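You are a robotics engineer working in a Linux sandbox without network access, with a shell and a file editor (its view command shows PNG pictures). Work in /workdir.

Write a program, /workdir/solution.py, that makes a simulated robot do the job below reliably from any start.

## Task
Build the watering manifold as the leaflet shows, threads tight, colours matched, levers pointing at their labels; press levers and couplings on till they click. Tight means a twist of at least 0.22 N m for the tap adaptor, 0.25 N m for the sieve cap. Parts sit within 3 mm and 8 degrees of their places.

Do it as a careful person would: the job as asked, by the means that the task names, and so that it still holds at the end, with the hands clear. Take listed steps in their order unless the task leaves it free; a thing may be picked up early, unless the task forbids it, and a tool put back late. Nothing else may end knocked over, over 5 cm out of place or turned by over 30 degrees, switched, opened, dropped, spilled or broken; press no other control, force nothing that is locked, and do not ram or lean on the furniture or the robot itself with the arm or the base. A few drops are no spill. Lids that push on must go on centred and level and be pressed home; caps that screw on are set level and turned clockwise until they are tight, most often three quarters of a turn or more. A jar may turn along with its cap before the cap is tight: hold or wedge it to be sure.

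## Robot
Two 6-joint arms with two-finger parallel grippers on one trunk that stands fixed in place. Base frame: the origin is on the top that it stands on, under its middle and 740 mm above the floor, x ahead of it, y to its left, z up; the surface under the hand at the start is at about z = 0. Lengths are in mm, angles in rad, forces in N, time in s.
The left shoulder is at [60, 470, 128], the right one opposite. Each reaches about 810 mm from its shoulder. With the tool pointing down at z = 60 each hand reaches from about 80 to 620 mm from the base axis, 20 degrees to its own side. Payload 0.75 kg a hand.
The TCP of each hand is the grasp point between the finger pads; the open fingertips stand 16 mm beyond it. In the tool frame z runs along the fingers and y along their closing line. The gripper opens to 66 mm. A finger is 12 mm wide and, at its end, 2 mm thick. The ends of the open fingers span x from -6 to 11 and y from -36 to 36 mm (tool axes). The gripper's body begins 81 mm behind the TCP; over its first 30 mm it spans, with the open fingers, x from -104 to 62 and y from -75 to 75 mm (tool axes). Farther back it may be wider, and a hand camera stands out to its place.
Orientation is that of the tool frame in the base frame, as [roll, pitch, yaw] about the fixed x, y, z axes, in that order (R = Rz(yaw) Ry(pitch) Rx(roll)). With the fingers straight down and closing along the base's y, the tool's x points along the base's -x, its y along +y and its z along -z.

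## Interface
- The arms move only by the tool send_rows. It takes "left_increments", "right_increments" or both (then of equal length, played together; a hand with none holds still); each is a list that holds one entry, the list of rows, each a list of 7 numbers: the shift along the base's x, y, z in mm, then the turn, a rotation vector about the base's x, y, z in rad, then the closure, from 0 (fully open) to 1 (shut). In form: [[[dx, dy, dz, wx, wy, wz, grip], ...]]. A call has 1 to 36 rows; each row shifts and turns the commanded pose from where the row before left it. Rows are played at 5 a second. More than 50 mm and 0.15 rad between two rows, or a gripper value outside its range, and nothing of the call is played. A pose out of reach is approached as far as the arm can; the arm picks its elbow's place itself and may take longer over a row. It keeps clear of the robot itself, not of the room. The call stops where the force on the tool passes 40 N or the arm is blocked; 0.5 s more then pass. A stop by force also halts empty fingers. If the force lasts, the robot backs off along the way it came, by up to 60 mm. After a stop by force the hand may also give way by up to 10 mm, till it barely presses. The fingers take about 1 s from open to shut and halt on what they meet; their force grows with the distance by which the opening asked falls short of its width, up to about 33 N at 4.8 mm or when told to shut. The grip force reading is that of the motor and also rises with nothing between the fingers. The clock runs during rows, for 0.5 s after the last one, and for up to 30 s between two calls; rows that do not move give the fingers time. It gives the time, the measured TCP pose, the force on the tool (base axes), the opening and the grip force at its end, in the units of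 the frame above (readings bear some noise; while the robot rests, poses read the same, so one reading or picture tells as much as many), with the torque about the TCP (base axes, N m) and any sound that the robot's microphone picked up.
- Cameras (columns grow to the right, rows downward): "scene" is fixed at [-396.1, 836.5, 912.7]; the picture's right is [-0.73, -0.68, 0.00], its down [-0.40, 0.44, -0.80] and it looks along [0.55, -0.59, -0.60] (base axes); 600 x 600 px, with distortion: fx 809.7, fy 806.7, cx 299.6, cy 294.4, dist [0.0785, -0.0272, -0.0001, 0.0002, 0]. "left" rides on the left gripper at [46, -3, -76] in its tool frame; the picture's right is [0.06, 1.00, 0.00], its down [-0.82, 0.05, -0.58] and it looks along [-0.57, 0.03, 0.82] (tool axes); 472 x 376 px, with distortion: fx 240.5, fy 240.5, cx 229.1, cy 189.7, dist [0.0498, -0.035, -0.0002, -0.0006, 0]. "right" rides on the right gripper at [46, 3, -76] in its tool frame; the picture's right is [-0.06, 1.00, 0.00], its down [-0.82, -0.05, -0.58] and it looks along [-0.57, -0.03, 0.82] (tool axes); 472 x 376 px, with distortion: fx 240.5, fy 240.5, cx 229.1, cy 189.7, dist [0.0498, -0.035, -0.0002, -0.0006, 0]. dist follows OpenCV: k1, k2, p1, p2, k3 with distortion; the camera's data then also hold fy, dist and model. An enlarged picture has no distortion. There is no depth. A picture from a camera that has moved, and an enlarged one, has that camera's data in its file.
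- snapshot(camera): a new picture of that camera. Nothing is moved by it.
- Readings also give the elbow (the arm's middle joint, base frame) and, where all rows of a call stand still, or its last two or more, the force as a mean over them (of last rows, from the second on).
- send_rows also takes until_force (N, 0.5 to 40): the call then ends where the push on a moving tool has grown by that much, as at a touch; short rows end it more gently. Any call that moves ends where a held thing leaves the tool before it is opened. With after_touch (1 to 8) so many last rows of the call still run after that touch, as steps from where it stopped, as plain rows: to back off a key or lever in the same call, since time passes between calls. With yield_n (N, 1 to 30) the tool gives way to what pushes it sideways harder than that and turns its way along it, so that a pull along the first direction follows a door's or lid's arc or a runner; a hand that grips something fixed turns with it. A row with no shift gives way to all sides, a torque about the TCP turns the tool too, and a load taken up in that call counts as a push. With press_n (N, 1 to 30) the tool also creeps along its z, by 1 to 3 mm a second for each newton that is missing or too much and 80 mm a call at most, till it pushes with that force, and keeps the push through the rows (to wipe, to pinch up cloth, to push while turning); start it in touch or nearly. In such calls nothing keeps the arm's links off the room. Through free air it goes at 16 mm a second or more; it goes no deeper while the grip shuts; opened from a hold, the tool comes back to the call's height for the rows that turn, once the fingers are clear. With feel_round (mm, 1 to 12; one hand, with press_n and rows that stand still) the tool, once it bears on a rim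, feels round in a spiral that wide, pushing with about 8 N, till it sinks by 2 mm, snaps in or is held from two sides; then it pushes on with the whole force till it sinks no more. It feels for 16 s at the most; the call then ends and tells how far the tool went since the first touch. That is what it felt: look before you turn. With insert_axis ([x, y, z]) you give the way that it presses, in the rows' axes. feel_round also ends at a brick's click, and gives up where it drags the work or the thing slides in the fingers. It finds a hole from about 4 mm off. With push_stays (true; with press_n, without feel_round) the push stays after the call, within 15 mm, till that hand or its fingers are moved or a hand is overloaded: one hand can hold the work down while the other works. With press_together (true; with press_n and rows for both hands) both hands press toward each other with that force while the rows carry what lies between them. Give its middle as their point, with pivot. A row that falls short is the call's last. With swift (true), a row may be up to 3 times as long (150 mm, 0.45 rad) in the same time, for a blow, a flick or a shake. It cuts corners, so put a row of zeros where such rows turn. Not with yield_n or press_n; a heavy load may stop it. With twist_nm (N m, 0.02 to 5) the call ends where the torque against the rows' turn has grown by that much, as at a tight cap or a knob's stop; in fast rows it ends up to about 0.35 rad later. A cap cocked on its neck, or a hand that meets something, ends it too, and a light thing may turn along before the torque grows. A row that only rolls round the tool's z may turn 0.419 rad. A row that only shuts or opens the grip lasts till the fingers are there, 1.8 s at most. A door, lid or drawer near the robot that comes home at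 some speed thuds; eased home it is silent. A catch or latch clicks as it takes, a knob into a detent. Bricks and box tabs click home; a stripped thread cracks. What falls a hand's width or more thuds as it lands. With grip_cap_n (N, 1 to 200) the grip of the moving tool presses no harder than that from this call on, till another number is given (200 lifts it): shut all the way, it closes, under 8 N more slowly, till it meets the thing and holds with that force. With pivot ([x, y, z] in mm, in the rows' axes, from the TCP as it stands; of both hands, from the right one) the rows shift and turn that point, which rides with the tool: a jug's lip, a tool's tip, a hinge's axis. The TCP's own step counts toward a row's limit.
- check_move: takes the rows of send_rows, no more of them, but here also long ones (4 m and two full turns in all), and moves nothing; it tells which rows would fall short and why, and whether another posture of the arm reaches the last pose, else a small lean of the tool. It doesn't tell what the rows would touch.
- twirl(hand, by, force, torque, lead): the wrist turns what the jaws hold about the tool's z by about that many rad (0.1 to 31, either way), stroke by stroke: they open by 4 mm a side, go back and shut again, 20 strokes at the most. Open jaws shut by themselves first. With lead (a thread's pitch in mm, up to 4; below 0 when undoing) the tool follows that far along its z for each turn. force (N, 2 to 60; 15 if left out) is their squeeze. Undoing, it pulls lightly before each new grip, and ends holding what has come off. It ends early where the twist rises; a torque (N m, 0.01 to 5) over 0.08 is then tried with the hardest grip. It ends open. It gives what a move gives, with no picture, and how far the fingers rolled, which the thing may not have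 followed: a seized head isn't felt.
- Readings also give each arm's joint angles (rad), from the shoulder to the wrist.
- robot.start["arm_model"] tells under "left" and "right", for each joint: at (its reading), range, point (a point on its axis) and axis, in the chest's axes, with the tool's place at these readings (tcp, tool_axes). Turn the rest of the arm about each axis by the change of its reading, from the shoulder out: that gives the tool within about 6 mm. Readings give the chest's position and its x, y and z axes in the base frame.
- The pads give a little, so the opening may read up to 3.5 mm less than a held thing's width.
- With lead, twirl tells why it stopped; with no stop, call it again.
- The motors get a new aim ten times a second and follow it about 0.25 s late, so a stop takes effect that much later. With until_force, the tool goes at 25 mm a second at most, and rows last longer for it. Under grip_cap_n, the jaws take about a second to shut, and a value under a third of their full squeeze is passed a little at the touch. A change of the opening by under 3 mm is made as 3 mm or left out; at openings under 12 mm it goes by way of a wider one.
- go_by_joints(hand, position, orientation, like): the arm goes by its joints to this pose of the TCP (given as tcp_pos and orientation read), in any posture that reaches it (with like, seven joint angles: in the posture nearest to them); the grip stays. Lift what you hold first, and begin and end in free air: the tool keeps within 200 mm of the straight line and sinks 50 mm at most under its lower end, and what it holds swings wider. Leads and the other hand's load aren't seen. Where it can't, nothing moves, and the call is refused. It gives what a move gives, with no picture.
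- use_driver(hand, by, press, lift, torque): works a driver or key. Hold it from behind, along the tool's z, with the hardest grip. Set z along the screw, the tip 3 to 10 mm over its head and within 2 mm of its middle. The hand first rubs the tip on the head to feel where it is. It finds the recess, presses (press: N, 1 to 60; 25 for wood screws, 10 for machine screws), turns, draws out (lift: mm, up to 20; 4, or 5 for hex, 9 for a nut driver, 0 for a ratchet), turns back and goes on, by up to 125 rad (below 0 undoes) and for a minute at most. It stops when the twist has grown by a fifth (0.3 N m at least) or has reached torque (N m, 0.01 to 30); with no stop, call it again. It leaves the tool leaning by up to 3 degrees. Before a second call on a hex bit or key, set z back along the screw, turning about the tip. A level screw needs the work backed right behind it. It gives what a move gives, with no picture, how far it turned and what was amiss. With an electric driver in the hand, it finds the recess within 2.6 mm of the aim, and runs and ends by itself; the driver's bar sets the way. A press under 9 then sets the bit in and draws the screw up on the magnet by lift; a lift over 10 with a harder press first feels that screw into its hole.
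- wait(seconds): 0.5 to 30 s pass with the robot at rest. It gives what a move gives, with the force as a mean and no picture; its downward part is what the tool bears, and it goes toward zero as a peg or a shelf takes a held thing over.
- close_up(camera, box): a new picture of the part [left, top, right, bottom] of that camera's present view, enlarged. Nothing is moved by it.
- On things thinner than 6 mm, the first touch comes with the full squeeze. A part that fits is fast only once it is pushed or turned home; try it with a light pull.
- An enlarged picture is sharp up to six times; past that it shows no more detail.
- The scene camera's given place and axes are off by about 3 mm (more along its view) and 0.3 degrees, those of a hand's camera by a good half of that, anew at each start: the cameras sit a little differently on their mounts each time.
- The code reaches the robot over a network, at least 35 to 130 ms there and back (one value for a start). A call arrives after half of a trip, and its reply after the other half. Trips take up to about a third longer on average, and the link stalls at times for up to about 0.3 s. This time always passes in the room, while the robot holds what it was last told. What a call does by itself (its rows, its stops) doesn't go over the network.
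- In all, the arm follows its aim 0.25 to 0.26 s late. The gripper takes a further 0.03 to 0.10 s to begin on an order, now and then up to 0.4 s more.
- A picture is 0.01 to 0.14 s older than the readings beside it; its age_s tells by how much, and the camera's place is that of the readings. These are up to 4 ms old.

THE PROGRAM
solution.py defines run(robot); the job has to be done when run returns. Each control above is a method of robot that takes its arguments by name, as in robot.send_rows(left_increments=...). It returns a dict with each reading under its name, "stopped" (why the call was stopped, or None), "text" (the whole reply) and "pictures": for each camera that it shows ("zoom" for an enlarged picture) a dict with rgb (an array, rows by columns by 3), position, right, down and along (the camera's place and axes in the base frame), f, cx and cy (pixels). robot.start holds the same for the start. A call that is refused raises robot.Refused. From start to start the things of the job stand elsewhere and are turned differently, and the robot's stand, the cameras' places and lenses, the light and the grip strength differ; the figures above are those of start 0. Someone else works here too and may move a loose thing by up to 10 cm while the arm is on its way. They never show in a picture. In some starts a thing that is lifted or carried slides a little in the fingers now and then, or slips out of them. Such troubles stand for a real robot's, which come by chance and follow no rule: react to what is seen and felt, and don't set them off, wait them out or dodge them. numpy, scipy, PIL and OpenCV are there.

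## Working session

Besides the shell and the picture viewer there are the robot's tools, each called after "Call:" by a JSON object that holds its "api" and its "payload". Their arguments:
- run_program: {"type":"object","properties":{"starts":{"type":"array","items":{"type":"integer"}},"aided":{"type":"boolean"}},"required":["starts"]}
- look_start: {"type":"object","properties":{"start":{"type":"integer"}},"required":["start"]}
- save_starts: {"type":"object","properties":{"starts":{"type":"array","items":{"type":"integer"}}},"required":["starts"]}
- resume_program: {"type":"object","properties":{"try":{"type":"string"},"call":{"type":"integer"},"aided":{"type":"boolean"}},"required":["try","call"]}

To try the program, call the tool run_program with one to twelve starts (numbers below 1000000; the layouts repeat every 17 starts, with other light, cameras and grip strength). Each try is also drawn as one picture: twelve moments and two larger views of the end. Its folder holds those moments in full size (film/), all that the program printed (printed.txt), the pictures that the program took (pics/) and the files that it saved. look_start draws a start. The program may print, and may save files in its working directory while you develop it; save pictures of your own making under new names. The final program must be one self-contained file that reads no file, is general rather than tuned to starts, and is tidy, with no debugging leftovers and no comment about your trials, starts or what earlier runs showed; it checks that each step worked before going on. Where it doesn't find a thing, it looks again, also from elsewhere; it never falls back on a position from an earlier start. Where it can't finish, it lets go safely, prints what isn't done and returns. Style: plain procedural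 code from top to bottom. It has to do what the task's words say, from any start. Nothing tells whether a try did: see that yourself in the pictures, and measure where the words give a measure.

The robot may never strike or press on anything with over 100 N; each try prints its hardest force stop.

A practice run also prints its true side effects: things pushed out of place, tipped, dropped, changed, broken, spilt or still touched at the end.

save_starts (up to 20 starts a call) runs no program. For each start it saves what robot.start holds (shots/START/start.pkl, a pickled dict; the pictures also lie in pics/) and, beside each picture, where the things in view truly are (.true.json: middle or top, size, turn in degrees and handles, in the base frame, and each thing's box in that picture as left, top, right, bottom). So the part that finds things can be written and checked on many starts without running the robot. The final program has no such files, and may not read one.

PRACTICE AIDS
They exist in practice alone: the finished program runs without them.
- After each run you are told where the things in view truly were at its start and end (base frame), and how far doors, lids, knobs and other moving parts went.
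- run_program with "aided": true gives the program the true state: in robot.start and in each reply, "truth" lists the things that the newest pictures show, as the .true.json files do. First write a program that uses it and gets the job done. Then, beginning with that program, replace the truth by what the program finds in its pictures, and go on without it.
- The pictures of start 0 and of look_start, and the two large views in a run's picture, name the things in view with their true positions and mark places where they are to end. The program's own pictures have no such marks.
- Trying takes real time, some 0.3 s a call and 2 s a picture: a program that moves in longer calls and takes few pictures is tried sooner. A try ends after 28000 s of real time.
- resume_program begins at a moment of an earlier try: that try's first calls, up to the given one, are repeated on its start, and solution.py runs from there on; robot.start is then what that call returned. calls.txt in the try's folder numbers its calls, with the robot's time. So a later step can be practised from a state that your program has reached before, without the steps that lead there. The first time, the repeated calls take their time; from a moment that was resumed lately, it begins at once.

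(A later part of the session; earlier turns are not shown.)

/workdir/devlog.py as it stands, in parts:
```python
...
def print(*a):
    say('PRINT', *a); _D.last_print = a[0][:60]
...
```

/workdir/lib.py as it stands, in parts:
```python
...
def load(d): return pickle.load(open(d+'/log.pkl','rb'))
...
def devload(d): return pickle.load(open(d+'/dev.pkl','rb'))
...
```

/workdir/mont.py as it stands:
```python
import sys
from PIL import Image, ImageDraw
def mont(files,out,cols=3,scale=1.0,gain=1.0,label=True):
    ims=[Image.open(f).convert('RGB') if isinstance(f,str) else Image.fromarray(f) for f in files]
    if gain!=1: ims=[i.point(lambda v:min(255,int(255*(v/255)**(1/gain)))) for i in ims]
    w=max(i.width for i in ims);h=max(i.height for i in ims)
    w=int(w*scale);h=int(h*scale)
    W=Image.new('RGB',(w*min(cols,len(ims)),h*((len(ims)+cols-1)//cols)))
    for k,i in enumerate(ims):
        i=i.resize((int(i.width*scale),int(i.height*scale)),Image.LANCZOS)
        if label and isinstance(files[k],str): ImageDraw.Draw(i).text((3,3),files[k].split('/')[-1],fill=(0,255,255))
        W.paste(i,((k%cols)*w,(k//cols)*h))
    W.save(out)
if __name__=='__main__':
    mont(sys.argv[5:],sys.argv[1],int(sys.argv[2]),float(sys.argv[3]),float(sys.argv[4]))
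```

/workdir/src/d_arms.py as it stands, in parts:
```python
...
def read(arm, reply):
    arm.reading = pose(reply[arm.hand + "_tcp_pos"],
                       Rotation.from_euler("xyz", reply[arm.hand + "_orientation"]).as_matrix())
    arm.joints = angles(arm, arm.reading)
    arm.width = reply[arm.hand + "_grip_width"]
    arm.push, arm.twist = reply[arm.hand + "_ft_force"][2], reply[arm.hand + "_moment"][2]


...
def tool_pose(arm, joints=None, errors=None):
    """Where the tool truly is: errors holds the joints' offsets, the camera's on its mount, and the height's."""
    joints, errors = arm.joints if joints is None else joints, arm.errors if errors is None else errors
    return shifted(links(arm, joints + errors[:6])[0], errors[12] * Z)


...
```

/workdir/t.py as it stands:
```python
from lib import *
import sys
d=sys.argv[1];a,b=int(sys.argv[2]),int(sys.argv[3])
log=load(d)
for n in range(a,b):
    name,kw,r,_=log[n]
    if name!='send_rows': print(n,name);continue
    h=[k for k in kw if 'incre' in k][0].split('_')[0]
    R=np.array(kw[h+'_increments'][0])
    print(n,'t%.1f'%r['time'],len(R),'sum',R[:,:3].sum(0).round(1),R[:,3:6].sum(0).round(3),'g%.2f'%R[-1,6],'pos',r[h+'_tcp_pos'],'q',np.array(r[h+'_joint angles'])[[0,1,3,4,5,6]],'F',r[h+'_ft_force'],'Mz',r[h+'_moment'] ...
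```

```bash
cd /workdir && cat runs/015_start1/say.txt | cut -c1-200; grep -v "look_in_hand\|sight_seat" runs/015_start0/say.txt | cut -c1-190; for s in 6 9; do echo == $s; grep -v "look_in_hand\|sight_seat" runs/015_start$s/say.txt | cut -c1-190; done
```

```text
[1 3s] CRASH Traceback (most recent call last):
  File "solution.py", line 1547, in run
    _run(L)
    ~~~~^^^
  File "solution.py", line 1448, in run
    prepare(job)
    ~~~~~~~^^^^^
  File "solution.py", line 1522, in g
    t = _tm.process_time(); r = f(*a, **k); say(name, *show(r, *a, **k), *(['cpu %.0f' % (_tm.process_time() - t)] if _tm.process_time() - t > 5 else [])); return r
                                ~^^^^^^^^^
  File "solution.py", line 1437, in prepare
    views += find_board(job, take_turn(job, hand))
             ~~~~~~~~~~^^^^^^^^^^^^^^^^^^^^^^^^^^^
  File "solution.py", line 733, in find_board
    travel(job, arm, pose((x, side * y, 280), DOWN))
    ~~~~~~^^^^^^^^^^^^^^^^^^^^^^^^^^^^^^^^^^^^^^^^^^
  File "solution.py", line 613, in travel
    raise Trouble(f"no clear way for the {arm.hand} arm")
<run_path>.Trouble: no clear way for the left arm

[1 3s] end; cpu 1
[141 204s] prepare [] 18 ['board', 'leaflet', 'left', 'post', 'pot', 'right', 'tray'] cpu 43
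[141 204s] choose ===== valve of the red outlet [ 211.07 -115.11   -0.81] {'left': [0.0, -0.25, 0.25], 'right': [0.0, -0.25, 0.25]}
[151 218s] pick right [ 210.2  -114.61   -0.05] w 19.2 q [ 1.19  0.27  1.91 -0.05  0.96  1.15]
[171 235s] sink   h -1.1 [ 1.46 97.14 53.75] off [0.41 0.3 ] [3.8, 6.3, 9.3] 
[176 238s] inspect valve of the red outlet [-0.15 -0.22 -0.58] [ 0.    0.   -0.01] 1.0
[176 238s] choose ===== adaptor of the red outlet [195.48 396.11   1.62] {'left': [0.0], 'right': [0.0]}
[187 252s] pick left [196.34 397.19   2.17] w 36.2 q [-0.49 -0.42  2.74 -0.01  0.82 -0.2 ]
[207 270s] sink   h 8.7 [ 0.82 95.84 68.62] off [ 0.93 -1.63] [2.6, -3.2, 7.1] 
[224 284s] sink   h 4.2 [-0.71 97.64 64.22] off [-0.6   0.04] [2.2, -4.0, 10.1] 
[250 316s] grip_anew [ 0.35 99.36 63.09] 35.8
[281 353s] grip_anew [ 0.11 97.8  60.99] 36.0
[310 389s] grip_anew [ 0.12 98.8  59.49] 36.2
[334 411s] screw_tight [-0.68 98.45 57.89] [0.22, 0.25, 0.31, 0.33, 0.38, 0.4, 0.41, 0.45]
[339 414s] inspect adaptor of the red outlet [ 0.29 -0.05 -1.1 ] [-0.    0.01 -0.  ] 0.59
[339 414s] choose ===== coupling of the red outlet [ 452.48 -100.25   15.31] {'left': [0.0, -0.25, 0.25], 'right': [0.0, -0.25, 0.25]}
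[339 414s] plan_move left [287.46 153.38  15.22] tips 1 q [-0.65  0.26  2.05 -0.67  0.88  1.91]
[352 431s] pick left [ 451.58 -100.47   14.29] w 28.2 q [-1.05  1.04  0.6   0.27  1.06 -0.57]
[360 443s] sink   h -0.0 [-71.34 246.27  15.3 ] off [0.23 0.14] [-3.0, 8.9, 17.1] 
[363 447s] put_down [287.46 153.38  15.22]
[363 447s] plan_move left [300.07 175.12   0.08] tips 0 q [-0.44  0.4   2.08 -1.08  1.12  2.42]
[370 459s] pick left [293.57 150.01  15.61] w 28.5 q [-0.58  0.32  2.04 -0.85  0.95 -1.03]
[378 471s] sink   h 0.2 [-57.64 267.71   0.27] off [ 1.32 -0.2 ] [1.7, 2.0, 9.3] 
[381 475s] put_down [300.07 175.12   0.08]
[391 488s] pick left [300.73 174.93   0.26] w 28.5 q [-0.89  0.27  1.93 -0.    0.94 -0.86]
[410 504s] sink   h 14.8 [ 1.52 96.94 97.91] off [ 1.2  -0.58] [4.4, -5.9, 6.9] 
[411 505s] push    9 h -0.6 [ 0.81 97.23 97.31] off [-0.7  0.2] [1.0, -2.3, 9.4] 
[412 506s] push    14 h -12.3 [-0.11 98.43 85.58] off [-1.42  1.02] [2.8, -4.8, 3.4] 
[413 507s] push    19 h -15.4 [-0.04 98.07 82.5 ] off [-1.52  0.92] [2.3, -5.4, 19.4] 
[414 508s]    !! heard: snap
[414 508s] push    24 h -17.7 [ 0.03 97.79 80.21] off [-1.52  0.72] [-1.8, 1.5, 18.8] 
[415 509s] push    28 h -23.0 [-0.17 97.78 74.9 ] off [-1.63  0.64] [-0.6, -0.7, 21.0] 
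[416 510s] push    31 h -23.4 [-0.32 97.84 74.51] off [-1.83  0.73] [4.5, -8.8, 36.8] 
[417 512s] push    31 h -23.4 [-0.32 97.84 74.51] off [-1.83  0.73] [4.7, -8.1, 35.8] 
[418 513s]    !! heard: pop
[422 516s] inspect coupling of the red outlet [ 0.22 -0.04 -0.57] [ 0.    0.01 -0.01] 0.83
[422 516s] choose ===== lever of the red outlet [ 468.28 -351.16    0.92] {'left': [0.0, -0.25, 0.25], 'right': [0.0, -0.25, 0.25]}
[432 529s] pick right [ 468.7  -352.65    1.36] w 19.0 q [ 0.3   0.39  1.74 -0.06  1.01 -0.29]
[453 551s] sink   h 0.4 [-63.62  98.37  35.97] off [0.81 0.54] [1.3, 1.6, 9.4] 
[454 553s] push    9 h -0.1 [-63.98  98.16  35.84] off [-0.2  -0.25] [3.4, 2.6, 13.8] 
[455 554s]    !! heard: snap
[455 554s] push    14 h -1.3 [-63.02  97.68  34.7 ] off [ 0.84 -0.91] [4.0, 7.6, 18.3] 
[456 555s] push    19 h -1.3 [-62.92  97.68  34.7 ] off [ 0.94 -0.91] [1.7, 0.2, 19.4] 
[457 556s] push    24 h -1.3 [-62.98  97.64  34.63] off [ 0.95 -0.99] [4.7, 7.5, 27.9] 
[458 557s] push    28 h -1.5 [-62.97  97.77  34.49] off [ 1.06 -0.95] [4.8, 5.4, 32.3] 
[459 558s] push    31 h -1.6 [-63.17  98.06  34.33] off [ 0.96 -0.64] [5.6, 5.5, 33.8] 
[460 560s] push    31 h -1.8 [-63.16  98.06  34.13] off [ 0.96 -0.64] [5.1, 5.4, 34.0] 
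[465 563s] inspect lever of the red outlet [-0.01  0.1  -1.1 ] [-0.    0.01 -0.01] 0.75
[465 563s] choose ===== sieve [377.69 409.89  -1.76] {'left': [0.0]}
[477 581s] pick left [377.78 408.79  -0.67] w 29.5 q [-0.19  0.07  2.13  0.    0.95 -0.17]
[505 606s] sink   h 0.2 [  0.65 176.91  51.39] off [ 0.64 -0.3 ] [0.9, -0.9, 8.6] 
[510 609s] inspect sieve [ 0.17 -0.32  1.43] [0. 0. 0.] 0.51
[510 609s] choose ===== cap [204.41 295.1    0.35] {'left': [0.0]}
[523 622s] pick left [204.96 294.59   0.35] w 52.8 q [-0.88 -0.15  2.5   0.    0.79 -0.86]
[543 640s] sink   h 5.1 [  0.36 177.74  80.07] off [0.56 0.23] [-2.4, 4.9, 8.7] 
[566 670s] grip_anew [  0.53 178.66  78.36] 52.0
[597 707s] grip_anew [  0.71 177.37  76.26] 52.8
[624 741s] grip_anew [ -0.04 178.07  74.86] 52.0
[643 759s] screw_tight [  0.37 177.85  73.07] [0.04, 0.06, 0.06, 0.03, 0.08, 0.11, 0.43, 0.5]
[648 763s] inspect cap [-0.69 -0.39 -0.83] [ 0.    0.01 -0.  ] 0.64
[649 769s] PRINT The manifold is built.
[649 769s] end; cpu 54
== 6
[110 148s] prepare [] 18 ['board', 'leaflet', 'left', 'post', 'pot', 'right', 'tray'] cpu 41
[110 148s] choose ===== valve of the blue outlet [297.48 527.48  -0.72] {'left': [0.0, -0.25, 0.25], 'right': [-0.25, 0.25]}
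[120 173s] pick left [298.33 527.52   0.82] w 19.5 q [ 0.22 -0.13  2.43  0.01  0.78  0.19]
[145 197s] sink   h 0.2 [  0.04 -32.57  54.28] off [ 0.46 -0.07] [0.3, 0.9, 2.9] 
[150 201s] inspect valve of the blue outlet [ 0.08 -0.12 -0.28] [ 0.  0. -0.] 1.0
[150 201s] choose ===== adaptor of the blue outlet [187.68 441.44   1.44] {'left': [0.0]}
[155 208s]    !! left hand out of reach, approached as far as the arm can: row 2 (row 2: the arm would meet the robot's body; short by 10.0 mm and 0.0 rad)
[155 208s] PRINT adaptor of the blue outlet: the left arm stopped: out of reach
[156 210s] recover []
[156 210s] choose ===== adaptor of the blue outlet [188.37 444.58   2.71] {'left': [0.0]}
[161 214s]    !! left hand out of reach, approached as far as the arm can: row 2 (row 2: the arm would meet the robot's body; short by 6.0 mm and 0.0 rad)
[161 214s] PRINT adaptor of the blue outlet: the left arm stopped: out of reach
[162 215s] recover []
[162 215s] choose ===== adaptor of the blue outlet [188.41 444.43   2.57] {'left': [0.0]}
[167 220s]    !! left hand out of reach, approached as far as the arm can: row 2 (row 2: the arm would meet the robot's body; short by 7.0 mm and 0.0 rad)
[167 220s] PRINT adaptor of the blue outlet: the left arm stopped: out of reach
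[168 221s] recover []
[168 221s] choose ===== adaptor of the blue outlet [188.47 444.44   2.4 ] {'left': [0.0]}
[173 226s]    !! left hand out of reach, approached as far as the arm can: row 2 (row 2: the arm would meet the robot's body; short by 8.0 mm and 0.0 rad)
[173 226s] PRINT adaptor of the blue outlet: the left arm stopped: out of reach
[174 227s] recover []
[174 227s] choose ===== adaptor of the blue outlet [188.51 444.59   2.48] {'left': [0.0]}
[179 231s]    !! left hand out of reach, approached as far as the arm can: row 2 (row 2: the arm would meet the robot's body; short by 7.0 mm and 0.0 rad)
[179 231s] PRINT adaptor of the blue outlet: the left arm stopped: out of reach
[180 233s] recover []
[181 235s] PRINT Not done: adaptor of the blue outlet, coupling of the blue outlet, lever of the blue outlet, sieve, cap
[181 235s] end; cpu 46
== 9
[114 145s] prepare [] 18 ['board', 'leaflet', 'left', 'post', 'pot', 'right', 'tray'] cpu 43
[114 145s] choose ===== lever of the red outlet [ 420.77 -316.71    0.25] {'left': [0.0, -0.25, 0.25], 'right': [0.0, -0.25, 0.25]}
[127 170s] pick right [ 419.73 -317.97    0.17] w 19.1 q [ 0.39  0.3   1.89  0.02  0.95 -0.32]
[143 188s] sink   h 0.4 [-64.74  97.08  36.19] off [ 0.53 -0.12] [0.0, 0.8, 10.5] 
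[144 189s] push    9 h -0.2 [-64.69  97.01  36.  ] off [-0.  -0.1] [0.0, -0.6, 15.9] 
[145 190s] push    14 h -0.3 [-64.69  96.79  35.9 ] off [ 0.  -0.3] [0.3, 2.7, 20.6] 
[146 191s]    !! heard: snap
[146 191s] push    19 h -1.2 [-64.97  96.79  35.01] off [-0.3 -0.3] [2.3, 6.3, 28.5] 
[147 192s] push    24 h -1.4 [-64.84  96.86  34.84] off [-0.3  -0.18] [1.4, 4.3, 32.1] 
[148 193s] push    28 h -1.5 [-64.84  96.76  34.74] off [-0.3  -0.28] [-0.2, 3.3, 33.4] 
[149 195s] push    31 h -2.9 [-64.7   96.76  33.36] off [-0.2  -0.28] [1.2, 7.5, 37.4] 
[150 196s] push    31 h -3.4 [-64.6   96.81  32.85] off [-0.11 -0.28] [2.4, 6.3, 37.1] 
[155 199s] inspect lever of the red outlet [-0.3  -0.   -1.18] [-0.    0.01  0.01] 0.75
[155 199s] choose ===== valve of the red outlet [202.25 317.71  -0.34] {'left': [0.0, -0.25, 0.25], 'right': [0.0, -0.25, 0.25]}
[168 218s] pick left [199.59 314.78   1.  ] w 19.1 q [-0.82 -0.25  2.56 -0.05  0.83 -0.85]
[191 238s] sink   h -0.5 [ 0.64 97.84 54.38] off [0.58 0.14] [2.8, -2.3, 9.7] 
[196 242s] inspect valve of the red outlet [ 0.45 -0.15 -0.64] [ 0.    0.01 -0.  ] 0.99
[196 242s] choose ===== adaptor of the red outlet [ 95.85 312.43   0.84] {'left': [0.0], 'right': [0.0]}
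[201 248s]    !! left hand out of reach, approached as far as the arm can: row 2 (row 2: the arm would meet the robot's body; short by 12.0 mm and 0.0 rad)
[201 248s] PRINT adaptor of the red outlet: the left arm stopped: out of reach
[202 250s] recover []
[202 250s] choose ===== adaptor of the red outlet [ 92.68 311.84   2.27] {'left': [0.0], 'right': [0.0]}
[207 254s]    !! left hand out of reach, approached as far as the arm can: row 2 (row 2: the arm would meet the robot's body; short by 10.0 mm and 0.0 rad)
[207 254s] PRINT adaptor of the red outlet: the left arm stopped: out of reach
[208 255s] recover []
[208 255s] choose ===== adaptor of the red outlet [ 92.71 312.13   2.32] {'left': [0.0], 'right': [0.0]}
[213 259s]    !! left hand out of reach, approached as far as the arm can: row 2 (row 2: the arm would meet the robot's body; short by 8.0 mm and 0.0 rad)
[213 259s] PRINT adaptor of the red outlet: the left arm stopped: out of reach
[214 260s] recover []
[214 260s] choose ===== adaptor of the red outlet [ 92.96 312.22   2.24] {'left': [0.0], 'right': [0.0]}
[219 264s]    !! left hand out of reach, approached as far as the arm can: row 2 (row 2: the arm would meet the robot's body; short by 9.0 mm and 0.0 rad)
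[219 264s] PRINT adaptor of the red outlet: the left arm stopped: out of reach
[220 266s] recover []
[220 266s] choose ===== adaptor of the red outlet [ 92.79 311.99   2.34] {'left': [0.0], 'right': [0.0]}
[225 270s]    !! left hand out of reach, approached as far as the arm can: row 2 (row 2: the arm would meet the robot's body; short by 10.0 mm and 0.0 rad)
[225 270s] PRINT adaptor of the red outlet: the left arm stopped: out of reach
[226 271s] recover []
[227 274s] PRINT Not done: adaptor of the red outlet, coupling of the red outlet, lever of the yellow outlet, valve of the yellow outlet, adaptor of the yellow outlet, coupling of the yellow
[227 274s] end; cpu 49
```

```bash
cd /workdir && export OMP_NUM_THREADS=1; python3 t.py runs/015_start0 408 421 | cut -c1-200 | sed 's/ Mz.*//'; python3 t.py runs/015_start6 151 156 | cut -c1-200 | sed 's/ Mz.*//';  python3 t.py runs/015_start9 197 202 | cut -c1-200 | sed 's/ Mz.*//'; python3 t.py runs/015_start1 1 2; python3 -c "
from lib import *
L=load('runs/015_start1');print(L[0][2]['left_tcp_pos'],L[0][2]['left_joint angles'],L[0][2]['right_tcp_pos'])
L=load('runs/015_start0');print(L[414][2]['text']);print(L[414][2].keys())"; grep -h "heard\|PRINT" runs/015_start3/say.txt runs/015_start13/say.txt
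```

```text
408 t501.6 2 sum [-1.  -0.8 -3.1] [-0.003  0.006 -0.   ] g1.00 pos [359.2, 5.3, 121.5] q [0.998 0.775 0.726 0.003 1.637 1.105] F [5.4, -7.9, 2.0]
409 t502.5 2 sum [ 0.1 -0.  -3. ] [0.001 0.    0.   ] g1.00 pos [359.1, 5.3, 121.4] q [0.998 0.773 0.731 0.003 1.632 1.105] F [4.8, -7.0, 5.2]
410 t503.5 2 sum [-0.1 -0.1 -2.9] [0.    0.001 0.   ] g1.00 pos [359.0, 5.4, 121.4] q [0.998 0.766 0.744 0.003 1.623 1.105] F [4.4, -5.9, 6.9]
411 t504.6 3 sum [  1.    3.2 -12.3] [0.031 0.009 0.004] g1.00 pos [358.3, 5.6, 120.8] q [0.998 0.766 0.745 0.003 1.623 1.105] F [1.0, -2.3, 9.4]
412 t505.8 3 sum [-0.7  1.3 -8.3] [0.015 0.009 0.   ] g1.00 pos [357.6, 6.4, 109.1] q [1.    0.78  0.757 0.    1.616 1.105] F [2.8, -4.8, 3.4]
413 t506.9 3 sum [ -1.1   1.7 -19.4] [0.015 0.009 0.   ] g1.00 pos [357.5, 6.3, 106.0] q [1.    0.763 0.801 0.    1.576 1.105] F [2.3, -5.4, 19.4]
414 t508.1 3 sum [ -1.1   1.8 -10.7] [ 0.015  0.009 -0.   ] g1.00 pos [357.5, 6.1, 103.7] q [1.    0.761 0.813 0.    1.562 1.11 ] F [-1.8, 1.5, 18.8]
415 t509.2 3 sum [-0.9  1.5 -8.4] [ 0.012  0.007 -0.   ] g1.00 pos [357.4, 6.0, 98.4] q [1.    0.766 0.82  0.002 1.553 1.115] F [-0.6, -0.7, 21.0]
416 t510.4 3 sum [-0.9  1.5 -9.8] [ 0.009  0.005 -0.   ] g1.00 pos [357.2, 6.1, 98.0] q [1.002 0.763 0.829 0.    1.546 1.114] F [4.5, -8.8, 36.8]
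417 t511.5 3 sum [-0.   0.  -0.4] [-0. -0. -0.] g1.00 pos [357.2, 6.1, 98.0] q [1.002 0.763 0.829 0.    1.546 1.114] F [4.7, -8.1, 35.8]
418 t512.7 2 sum [  4.9 -11.3  53.9] [-0.099 -0.062  0.007] g1.00 pos [357.4, 5.7, 100.0] q [1.    0.761 0.824 0.002 1.55  1.112] F [4.3, -5.8, 0.1]
419 t514.5 1 sum [ 0. -0.  0.] [-0.  0.  0.] g0.36 pos [357.7, 5.2, 99.6] q [1.002 0.761 0.827 0.002 1.545 1.112] F [3.8, -5.4, 0.8]
420 t515.8 4 sum [-1.3  0.8 44.1] [ 0.002 -0.002 -0.001] g0.36 pos [357.1, 6.3, 151.5] q [ 1.002  0.761  0.653 -0.003  1.707  1.114] F [-5.1, 8.0, -2.4]
151 t205.4 16 sum [-155.9  424.5  -59. ] [ 0.099 -0.035 -0.292] g0.25 pos [199.1, 437.9, 100.7] q [ 0.223 -0.749  2.62   0.002  1.189 -0.009] F [0.1, 0.7, 1.1]
152 close_up
153 t207.1 4 sum [ -3.    4.6 -47.8] [ 0.015  0.023 -0.003] g0.25 pos [195.4, 443.2, 52.5] q [ 0.199 -0.641  2.744 -0.003  0.983 -0.033] F [-0.2, -1.4, 2.5]
154 close_up
155 t208.2 3 sum [ -0.7  -0.7 -22.7] [0.001 0.002 0.001] g0.25 pos [194.6, 443.8, 45.4] q [ 0.197 -0.623  2.763 -0.003  0.946 -0.035] F [-0.4, 0.1, 2.4]
197 t245.7 14 sum [-267.6  303.7  -40.5] [0.02  0.015 0.044] g0.25 pos [91.1, 308.6, 100.6] q [ 1.332 -0.586  2.536  0.042  1.183  1.353] F [1.3, -1.0, 3.3]
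198 close_up
199 t247.1 4 sum [ -3.1   5.1 -48.1] [ 0.01  -0.001  0.011] g0.25 pos [88.0, 313.6, 52.9] q [ 1.349 -0.497  2.662  0.042  0.974  1.377] F [1.4, -0.4, 2.7]
200 close_up
201 t248.2 3 sum [  0.6   0.8 -23.3] [ 0.006 -0.001 -0.004] g0.25 pos [87.6, 314.8, 48.6] q [ 1.353 -0.489  2.674  0.042  0.955  1.379] F [-0.2, -0.6, 2.8]
1 t2.6 10 sum [   5.7 -288.6   32.2] [-0.005 -0.014 -0.003] g0.00 pos [310.6, -470.4, 281.3] q [-0.002 -0.346  1.747  0.     1.738 -0.005] F [3.8, -0.1, 1.8] Mz -0.02 w 65.9 
[349.3, 47.6, 247.6] [0.97, 0.771, 0.0, 0.293, 0.0, 2.089, 0.963] [301.6, -182.6, 247.1]
time: 508.1
left_tcp_pos: [357.5, 6.1, 103.7]
left_orientation: [-3.136, 0.004, -3.032]
left_ft_force: [-1.8, 1.5, 18.8]
left_mean force: [0.78, -2.31, 21.88]
left_moment: [-0.06, -0.15, 0.05]
left_grip_width: 28.2
left_gripper_force: 33.5
left_joint angles: [1.0, 0.761, 0.0, 0.813, 0.0, 1.562, 1.11]
left_elbow: [195.0, 259.9, 303.9]
right_tcp_pos: [309.0, -474.6, 289.1]
right_orientation: [-3.098, 0.028, -3.108]
right_ft_force: [-0.1, 0.0, 0.1]
right_mean force: [-0.07, -0.12, 0.05]
right_moment: [-0.03, -0.03, 0.02]
right_grip_width: 33.5
right_gripper_force: 0.1
right_joint angles: [0.016, -0.363, 0.0, 1.735, -0.044, 1.742, -0.024]
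right_elbow: [8.8, -470.9, 429.8]
left joints allow a turn about the tool's z of: [4.014, -1.92]
chest position: [0.0, 0.1, 128.1]
chest axes: [[1.0, 0.0, 0.0002], [0.0, 1.0, 0.0], [-0.0002, 0.0, 1.0]]
heard: snap
dict_keys(['stopped', 'text', 'time', 'left_tcp_pos', 'left_orientation', 'left_ft_force', 'left_mean force', 'left_moment', 'left_grip_width', 'left_gripper_force', 'left_joint angles', 'left_elbow', 'right_tcp_pos', 'right_orientation', 'right_ft_force', 'right_mean force', 'right_moment', 'right_grip_width', 'right_gripper_force', 'right_joint angles', 'right_elbow', "left joints allow a turn about the tool's z of", 'chest position', 'chest axes', 'heard', 'pictures'])
[135 178s] PRINT valve of the red outlet: the valve is no longer where it was
[407 484s]    !! heard: snap
[486 562s]    !! heard: snap
[674 771s] PRINT The manifold is built.
[378 480s] PRINT coupling of the blue outlet: the coupling is no longer where it was
[429 538s]    !! heard: snap
[479 589s]    !! heard: snap
[664 795s] PRINT The manifold is built.
```

View /workdir/runs/015_start9/film.png

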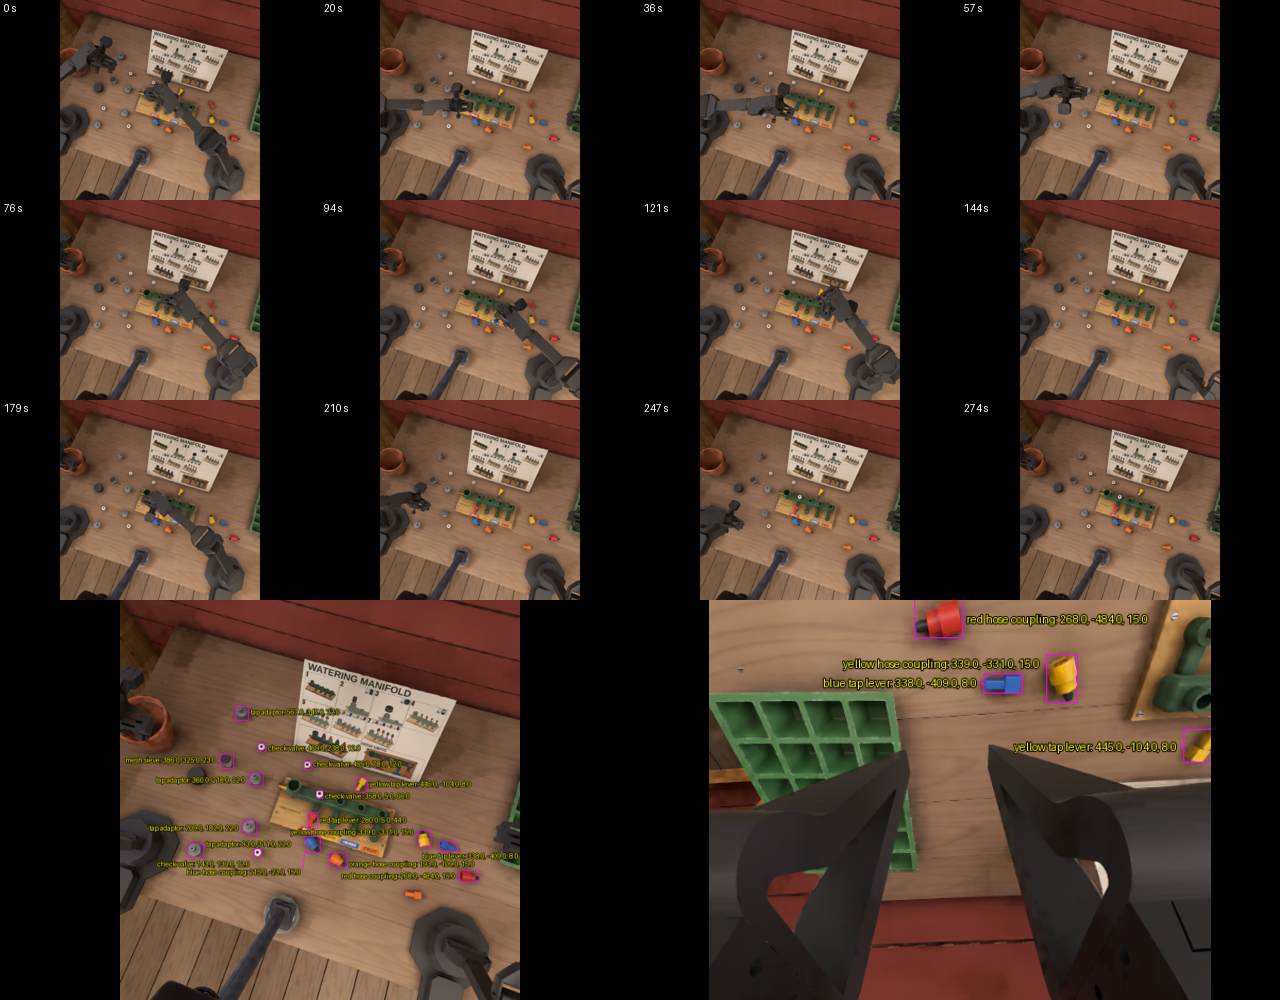

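```bash
cd /workdir && export OMP_NUM_THREADS=1; cat > t3.py <<'E'
from lib import *
import sys
# true tool path of calls a..b relative to the last one
def arms_of(d):
    return {h:SimpleNamespace(**a) for h,a in devload(d)['job']['arms'].items()}
def trace(d,a,b):
    log=load(d);A=arms_of(d)
    for n in range(a,b):
        name,kw,r,_=log[n]
        if name!='send_rows': continue
        h=[k for k in kw if 'incre' in k][0].split('_')[0];R=np.array(kw[h+'_increments'][0]);read(A[h],r)
        print(n,len(R),R[:,:3].sum(0).round(1),tool_pose(A[h])[:3,3].round(1),(A[h].joints[:5]*1000).round(),r[h+'_ft_force'],r[h+'_grip_width'],r.get('heard',''))
if __name__=='__main__': trace(sys.argv[1],int(sys.argv[2]),int(sys.argv[3]))
E
python3 t3.py runs/015_start0 196 225; for s in 3 13; do grep "sink\|push\|inspect\|screw" runs/015_start$s/say.txt | cut -c1-130; done; python3 -c "
from lib import *
for d in sorted(glob.glob('runs/01[45]_start*')):
    L=load(d);print(d,max(max(e[2].get('left_gripper_force',0),e[2].get('right_gripper_force',0)) for e in L))"
```

```text
196 2 [2.1 0.4 6. ] [361.5   6.1 104.6] [-996.  764.  799.    3. 1573.] [7.0, -9.5, 1.4] 36.2 
197 2 [ -0.5  -0.4 -19.9] [361.3   7.   94.9] [-997.  761.  838.    5. 1538.] [1.1, -3.2, 0.6] 36.2 
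198 2 [-1.1 -2.1  0. ] [361.7   5.9  94.8] [-996.  762.  836.    3. 1535.] [3.3, -3.9, 0.8] 36.2 
199 2 [-1.5  0.4 -0. ] [360.4   6.3  94.2] [-996.  760.  841.   -1. 1534.] [0.7, -0.7, -0.5] 36.2 
200 2 [ 0.3 -0.8  3.3] [359.8   6.1  97.3] [-997.  763.  826.   -3. 1551.] [-2.5, 5.7, -2.6] 36.2 
201 2 [ 0.8  0.8 -6.4] [360.3   5.4  93.4] [-997.  761.  842.   -2. 1530.] [3.1, -4.5, 2.3] 36.2 
202 2 [0.4 0.2 3.3] [359.5   6.5  93.4] [-997.  761.  843.   -3. 1536.] [-2.6, 3.7, -1.5] 36.2 
203 2 [ 1.1 -0.8  3.5] [360.9   5.8  98.1] [-996.  762.  825.   -0. 1547.] [-4.0, 5.2, -1.9] 36.2 
204 2 [-1.5  0.  -8.6] [361.3   4.2  97.1] [-997.  763.  827.   -2. 1538.] [1.3, -1.7, 0.7] 36.2 
205 2 [ 1.1  0.6 -2.5] [361.4   4.4  95.9] [-996.  765.  827.   -2. 1538.] [0.3, -1.0, 1.5] 36.2 
206 2 [-0.2 -0.2 -2.5] [361.6   3.9  91.6] [-997.  763.  845.   -1. 1517.] [1.2, -2.3, 1.4] 36.2 
207 2 [ 0.3  0.1 -2.5] [361.6   4.   90.5] [-997.  763.  849.   -1. 1513.] [2.6, -3.2, 7.1] 36.2 
208 2 [ 1.4 -2.3 12.6] [361.4   4.4  90.6] [-996.  763.  848.   -2. 1516.] [-1.5, 2.4, -1.2] 36.2 
209 3 [-1.   1.7 13.7] [361.5   5.5 109.1] [-997.  762.  788.    3. 1582.] [-3.7, 6.5, -1.5] 36.2 
212 2 [-0.9  0.   2.5] [361.4   5.5 111.9] [-1001.   764.   775.    12.  1594.] [-0.2, 1.2, -1.2] 36.2 
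215 2 [-1.7 -0.2 -8.9] [361.1   4.4 107.6] [-1001.   763.   791.     9.  1575.] [1.0, -2.3, 2.4] 36.2 
216 2 [  1.    1.7 -14.4] [360.3   4.9  94.9] [-1002.   763.   834.     9.  1536.] [1.1, -1.4, 2.0] 36.2 
217 2 [0.9 1.7 0. ] [359.4   6.1  92.4] [-1002.   764.   841.    10.  1536.] [0.9, -2.9, 1.7] 36.2 
218 2 [ 1.8 -1.4  0. ] [361.9   6.2  92.3] [-1002.   764.   840.    20.  1531.] [-0.9, 0.2, 0.9] 36.2 
219 2 [-1.1 -0.7 -0. ] [361.6   5.6  92.2] [-1002.   764.   841.    17.  1528.] [0.7, -0.4, 0.8] 36.2 
220 2 [-1.   0.1 -0. ] [361.1   5.3  91.9] [-1002.   766.   839.    14.  1530.] [-0.4, 0.5, 0.0] 36.2 
221 2 [-0.5  0.3 -2.5] [360.1   5.2  91.6] [-1001.   767.   838.     8.  1533.] [-2.7, 3.6, -0.4] 36.2 
222 2 [ 0.6  0.3 -2.2] [359.7   5.4  88.3] [-1002.   763.   856.     9.  1516.] [2.0, -1.7, 1.4] 36.2 
223 2 [ 1.1 -0.9 -1.7] [360.1   5.4  87.3] [-1001.   767.   852.     8.  1519.] [-1.5, 4.0, -0.3] 36.2 
224 2 [-1.2  0.9 -4.2] [360.2   5.4  85.7] [-1001.   765.   861.     9.  1509.] [2.2, -4.0, 10.1] 36.2 
[173 215s] sink   h -0.4 [-0.24 97.18 54.28] off [-0.02 -0.31] [0.8, -0.6, 9.8] 
[178 218s] inspect valve of the red outlet [ 0.46 -0.22  0.95] [ 0.01  0.   -0.  ] 1.0
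[209 251s] sink   h 8.1 [ 1.03 98.57 67.87] off [0.14 1.45] [-0.5, -1.6, 11.6] 
[320 386s] screw_tight [ 0.31 97.   57.18] [0.03, 0.07, 0.25, 0.28, 0.31, 0.33, 0.38, 0.43]
[325 389s] inspect adaptor of the red outlet [ 0.36 -0.34 -1.48] [0. 0. 0.] 0.76
[343 409s] sink   h 0.1 [-165.75   56.74   15.28] off [-0.05  0.37] [-0.7, -4.2, 16.6] 
[363 440s] sink   h 0.6 [-210.49   44.16    0.74] off [1.59 0.32] [1.4, -6.7, 13.2] 
[405 482s] sink   h -1.2 [ 1.15 97.63 81.73] off [0.33 0.59] [2.2, 3.1, 11.0] 
[406 483s] push    9 h -0.1 [ 0.81 97.28 81.63] off [-0.3 -0.4] [-0.5, -0.5, 13.0] 
[407 484s] push    14 h -0.7 [ 1.07 97.03 81.03] off [-0.1 -0.6] [2.9, 4.9, 19.0] 
[408 486s] push    19 h -0.8 [ 1.17 96.93 80.93] off [-0.  -0.7] [4.8, 6.7, 26.0] 
[409 487s] push    24 h -0.9 [ 1.14 96.93 80.83] off [-0.  -0.7] [4.4, 7.5, 31.2] 
[410 488s] push    28 h -1.0 [ 1.11 96.98 80.74] off [-0.  -0.7] [4.2, 6.7, 31.3] 
[411 489s] push    31 h -2.0 [ 1.05 96.92 79.74] off [-0.   -0.81] [4.0, 5.2, 31.2] 
[412 490s] push    31 h -2.2 [ 1.05 96.92 79.54] off [-0.   -0.81] [4.8, 7.1, 32.1] 
[417 493s] inspect coupling of the red outlet [ 0.36  0.03 -2.12] [0.   0.01 0.  ] 0.81
[449 531s] sink   h 9.3 [-64.3   98.88  45.03] off [0.28 1.13] [-0.8, -1.7, 9.1] 
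[463 541s] sink   h 8.5 [-65.64  96.91  44.21] off [-0.91 -0.65] [-0.2, 1.2, 7.1] 
[483 558s] sink   h 0.7 [-63.96  97.84  36.41] off [-0.24  0.1 ] [-0.2, -1.0, 9.0] 
[484 559s] push    9 h -0.1 [-64.07  97.54  36.31] off [-0.1 -0.3] [3.1, 5.6, 11.7] 
[485 561s] push    14 h -0.2 [-64.34  97.38  36.21] off [-0.3 -0.5] [1.9, 3.4, 16.4] 
[486 562s] push    19 h -1.0 [-64.32  97.44  35.41] off [-0.3 -0.5] [2.8, 5.1, 17.7] 
[487 563s] push    24 h -1.1 [-64.34  97.46  35.31] off [-0.3 -0.5] [3.8, 6.2, 26.5] 
[488 564s] push    28 h -1.2 [-64.34  97.48  35.22] off [-0.3 -0.5] [2.2, 5.3, 27.2] 
[489 565s] push    31 h -1.3 [-64.34  97.48  35.12] off [-0.3  -0.51] [2.6, 5.8, 31.9] 
[490 566s] push    31 h -1.3 [-64.34  97.48  35.12] off [-0.3  -0.51] [3.5, 5.9, 31.0] 
[495 570s] inspect lever of the red outlet [ 0.15  0.17 -0.5 ] [0.   0.01 0.  ] 0.75
[531 609s] sink   h 1.8 [  0.12 176.83  52.85] off [-0.11 -0.02] [0.0, 1.6, 2.3] 
[536 613s] inspect sieve [-0.15 -0.54 -0.95] [0.01 0.   0.02] 0.58
[567 641s] sink   h 6.1 [ -0.39 177.38  80.4 ] off [ 0.05 -0.27] [1.6, -3.2, 10.7] 
[668 761s] screw_tight [ -0.74 177.08  74.  ] [0.06, 0.05, 0.07, 0.23, 0.3, 0.35, 0.49, 0.53]
[673 765s] inspect cap [-0.45 -0.89 -0.18] [0.01 0.   0.  ] 0.62
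[146 197s] sink   h 0.0 [ -0.76 -32.76  54.36] off [-0.39  0.2 ] [-0.2, 0.7, 0.5] 
[151 200s] inspect valve of the blue outlet [-0.16  0.22  0.3 ] [ 0.01 -0.   -0.  ] 1.0
[168 220s] sink   h 0.1 [-206.1    -8.19    0.14] off [ 0.47 -0.07] [-0.5, 2.1, 8.9] 
[203 257s] sink   h 4.1 [ -0.13 -32.75  63.95] off [-0.14  0.12] [0.9, 0.1, 9.5] 
[328 407s] screw_tight [  0.2  -30.48  53.72] [0.18, 0.22, 0.33, 0.32, 0.34, 0.42, 0.39, 0.52]
[333 410s] inspect adaptor of the blue outlet [ 0.32 -0.47 -0.6 ] [0.   0.01 0.01] 0.75
[350 441s] sink   h 0.0 [-229.89   87.71   15.2 ] off [-0.59  3.06] [-1.8, 4.0, 17.1] 
[370 466s] sink   h -0.6 [-230.22   91.17   -0.42] off [ 0.24 -0.92] [0.4, 4.2, 7.3] 
[426 534s] sink   h -1.0 [  0.77 -32.4   82.32] off [0.74 0.22] [1.9, 4.6, 7.7] 
[427 536s] push    9 h -0.2 [  0.77 -32.26  82.16] off [0.01 0.  ] [-2.5, -2.9, 10.4] 
[428 537s] push    14 h -0.2 [  0.68 -32.3   82.09] off [ 0.03 -0.09] [-0.6, -2.3, 14.9] 
[429 538s] push    19 h -1.2 [  0.53 -32.78  81.07] off [-0.07 -0.49] [0.2, -1.8, 19.0] 
[430 539s] push    24 h -1.7 [  0.43 -32.78  80.62] off [-0.05 -0.59] [2.7, 3.0, 26.5] 
[431 540s] push    28 h -3.6 [  0.23 -32.56  78.72] off [-0.26 -0.39] [1.0, -0.8, 25.8] 
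[432 541s] push    31 h -7.1 [  0.21 -32.79  75.22] off [-0.26 -0.61] [3.4, 3.4, 30.7] 
[433 542s] push    31 h -7.2 [  0.1  -32.79  75.12] off [-0.36 -0.61] [4.6, 3.4, 37.4] 
[438 546s] inspect coupling of the blue outlet [ 0.3  -0.02 -2.05] [ 0.    0.   -0.01] 0.78
[475 584s] sink   h 0.4 [-64.82 -32.8   36.53] off [ 0.15 -0.27] [-0.8, -2.5, 5.5] 
[476 585s] push    9 h -0.2 [-64.9  -32.69  36.37] off [0.03 0.01] [2.1, 1.3, 10.9] 
[477 586s] push    14 h -0.5 [-64.73 -33.22  35.99] off [ 0.15 -0.6 ] [4.5, 6.5, 16.4] 
[478 588s] push    19 h -0.5 [-64.79 -33.19  36.  ] off [ 0.16 -0.59] [2.2, 1.3, 19.0] 
[479 589s] push    24 h -1.6 [-64.43 -32.81  34.94] off [ 0.59 -0.28] [3.5, 2.1, 20.6] 
[480 590s] push    28 h -1.6 [-64.43 -32.81  34.94] off [ 0.59 -0.28] [4.1, 5.2, 30.1] 
[481 591s] push    31 h -1.7 [-64.43 -32.81  34.84] off [ 0.59 -0.28] [5.6, 7.2, 32.3] 
[482 592s] push    31 h -1.7 [-64.43 -32.81  34.84] off [ 0.59 -0.28] [5.5, 6.8, 33.5] 
[487 595s] inspect lever of the blue outlet [-0.05  0.09 -0.32] [-0.   -0.01 -0.01] 0.92
[526 636s] sink   h -0.7 [ -0.25 177.98  51.  ] off [-0.5   0.54] [-0.8, 0.5, 7.0] 
[531 639s] inspect sieve [-0.13  0.19 -1.19] [-0.01  0.01  0.  ] 0.7
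[557 664s] sink   h 4.9 [  0.34 177.65  80.37] off [0.08 0.11] [-0.3, 1.1, 6.8] 
[658 786s] screw_tight [  0.77 176.92  74.44] [0.04, 0.02, 0.06, 0.06, 0.08, 0.08, 0.45, 0.54]
[663 789s] inspect cap [-0.49 -0.72 -1.07] [-0.    0.01 -0.01] 0.62
runs/014_start0 33.7
runs/014_start13 33.7
runs/014_start2 33.9
runs/014_start6 30.6
runs/015_start0 33.7
runs/015_start1 0.1
runs/015_start13 33.9
runs/015_start3 33.7
runs/015_start6 30.5
runs/015_start9 33.5
```

```bash
cd /workdir && export OMP_NUM_THREADS=1; python3 t3.py runs/015_start13 133 149;  python3 t3.py runs/015_start3 524 534; python3 t3.py runs/015_start3 440 464
```

```text
135 2 [ 0.2  0.  -0.4] [358.3 -19.7  97.8] [-942.  804.  766. -258. 1476.] [6.9, -8.6, 0.7] 19.5 
136 2 [0.3 0.  2.4] [359.  -20.6 100. ] [-942.  801.  766. -258. 1472.] [7.9, -9.2, 1.1] 19.5 
137 2 [-0.8  0.8 -0.1] [358.4 -20.3  99.9] [-942.  798.  771. -260. 1470.] [7.1, -8.4, -0.1] 19.5 
138 2 [ 0.9  0.6 -3.8] [358.1 -19.5  97.7] [-942.  796.  783. -259. 1463.] [4.7, -7.7, -0.3] 19.5 
139 2 [ 1.  -0.3 -0. ] [358.3 -19.4  97.9] [-942.  795.  782. -258. 1463.] [2.0, -2.5, -1.1] 19.5 
140 2 [-0.6  0.7 -5. ] [358.3 -19.5  94.2] [-942.  796.  794. -258. 1451.] [5.3, -6.9, 0.1] 19.5 
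141 2 [ 0.1 -0.1 -2.3] [358.4 -19.6  94.3] [-942.  794.  797. -257. 1448.] [2.4, -4.4, 0.1] 19.5 
142 2 [-0.2 -0.  -9.7] [358.2 -19.5  89.9] [-942.  794.  812. -257. 1434.] [1.3, -2.4, -0.1] 19.5 
143 2 [-0.  -0.1 -2.5] [358.3 -19.6  86. ] [-943.  794.  825. -257. 1419.] [3.7, -4.7, 4.4] 19.5 
144 2 [ 1.1 -1.6 -0.1] [358.8 -20.2  86. ] [-943.  793.  827. -256. 1413.] [3.8, -5.0, 4.8] 19.5 
145 2 [-1.2  1.5 -4.9] [358.6 -20.1  86. ] [-942.  782.  848. -261. 1395.] [1.4, -0.9, 0.1] 19.5 
146 2 [ 0.6 -1.3  1.1] [358.4 -19.8  86.6] [-942.  782.  845. -259. 1400.] [-0.2, 0.7, 0.5] 19.5 
147 2 [-1.4  0.4 10.8] [358.2 -19.4  86. ] [-942.  782.  848. -260. 1400.] [7.3, -8.2, 2.2] 19.5 
148 1 [ 0.  0. -0.] [357.2 -18.8  84.1] [-942.  781.  856. -261. 1396.] [6.4, -8.0, 0.7] 33.5 
524 2 [ 2.  -1.2 -0.6] [313.   34.3 117.3] [-1057.   531.  1172.    37.  1443.] [-1.5, 1.2, -0.3] 29.6 
525 2 [-1.9  1.3 -4.4] [312.3  34.4 113.9] [-1057.   530.  1184.    35.  1431.] [1.5, -2.5, 2.0] 29.6 
526 2 [ 1.9 -1.3 -0.7] [313.2  34.2 113.5] [-1057.   531.  1184.    38.  1428.] [-0.2, 0.9, 1.0] 29.6 
527 2 [-1.9  1.2 -4.3] [312.3  34.4 109.3] [-1058.   531.  1198.    35.  1413.] [0.6, -1.9, 2.1] 29.6 
528 2 [ 2.2 -1.9  0.8] [313.2  35.  107.4] [-1057.   536.  1197.    39.  1415.] [-2.7, 3.7, -0.2] 29.6 
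529 2 [-1.2 -0.7 -2.1] [312.9  33.7 107.4] [-1056.   534.  1199.    32.  1408.] [-0.9, 2.4, 0.6] 29.6 
530 2 [-0.8  2.7 -6.2] [313.2  34.4 102.6] [-1054.   537.  1210.    31.  1396.] [0.0, -1.9, 1.7] 29.6 
531 2 [-0.7 -2.2 -1. ] [313.1  33.6 101.2] [-1055.   538.  1214.    31.  1388.] [0.0, 1.6, 2.3] 29.6 
532 2 [ 0.7  1.1 13. ] [313.2  33.9 101.1] [-1055.   538.  1213.    32.  1390.] [4.1, -7.5, 0.1] 29.6 
533 1 [0. 0. 0.] [313.2  33.8 101.1] [-1055.   539.  1213.    32.  1390.] [0.9, -0.7, 0.2] 42.6 
440 2 [ -2.6  -1.  -15.6] [246.1 -46.6  65. ] [1165.  448. 1480.   -9. 1239.] [0.8, 1.2, 3.6] 19.2 
441 2 [2.1 2.4 8.5] [246.1 -46.6  65. ] [1168.  447. 1481.  -15. 1237.] [0.8, 0.5, 0.1] 19.2 
442 2 [1.4 0.4 4.4] [246.1 -46.6  65.2] [1168.  447. 1481.  -14. 1238.] [0.8, 1.7, -1.2] 19.2 
443 2 [0.9 0.6 4.2] [247.  -46.3  65.3] [1167.  449. 1478.  -16. 1239.] [0.0, 0.2, -3.3] 19.2 
444 2 [-0.9  0.6  3.9] [246.8 -46.2  68.2] [1167.  443. 1476.  -15. 1243.] [0.7, 0.1, -3.3] 19.2 
445 2 [-0.9 -2.  -4.2] [247.  -45.8  68.4] [1167.  438. 1484.  -15. 1230.] [2.2, 6.4, -0.1] 19.2 
446 2 [-0.  -0.1 -8.6] [246.8 -45.1  68.5] [1168.  438. 1483.  -16. 1228.] [0.7, 1.6, 1.0] 19.2 
447 2 [ 0.4 -0.9 -3.6] [247.1 -44.8  67.1] [1168.  439. 1487.  -16. 1221.] [-0.1, 1.1, 1.5] 19.2 
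448 2 [ 0.9 -0.3 -2.5] [247.2 -44.9  65.9] [1167.  442. 1486.  -15. 1221.] [-0.6, 1.0, 1.6] 19.2 
449 2 [-0.3  0.2 -2.5] [247.3 -44.8  65.6] [1167.  442. 1488.  -14. 1218.] [-0.8, -1.7, 9.1] 19.2 
450 2 [ 0.2  2.9 14. ] [247.1 -45.4  65.7] [1168.  442. 1488.  -17. 1221.] [0.7, 0.9, -0.8] 19.2 
451 2 [ 0.5 -0.  13. ] [247.  -45.9  73.6] [1166.  436. 1469.  -12. 1254.] [0.9, 0.1, -3.4] 19.2 
454 2 [-1.7  0.4  4.8] [247.  -46.   78.1] [1166.  431. 1461.  -12. 1267.] [-0.4, -0.2, -3.1] 19.2 
457 2 [-0.2 -1.9 -8.3] [247.5 -45.2  75.9] [1171.  427. 1476.  -28. 1242.] [2.6, 6.2, -0.3] 19.2 
458 2 [ -1.5  -1.2 -12.2] [245.6 -46.   70.7] [1175.  426. 1495.  -29. 1220.] [1.1, 2.1, 0.4] 19.2 
459 2 [2.1 0.2 0.1] [247.  -45.5  70.5] [1175.  427. 1495.  -34. 1216.] [0.3, 2.2, 0.6] 19.2 
460 2 [-1.3 -0.4 -0.1] [246.2 -46.   70.4] [1175.  427. 1496.  -32. 1218.] [0.0, 0.0, -0.1] 19.2 
461 2 [ 0.5  0.8 -2.9] [246.2 -46.1  69.9] [1175.  429. 1494.  -31. 1221.] [-0.6, -1.3, 1.0] 19.2 
462 2 [ 1.1  0.4 -2. ] [246.8 -45.8  68.5] [1175.  431. 1495.  -35. 1216.] [-0.7, -0.9, 1.6] 19.2 
463 2 [-2.1 -2.8 -6.1] [245.6 -46.8  64.8] [1174.  432. 1507.  -29. 1204.] [-0.2, 1.2, 7.1] 19.2 
```

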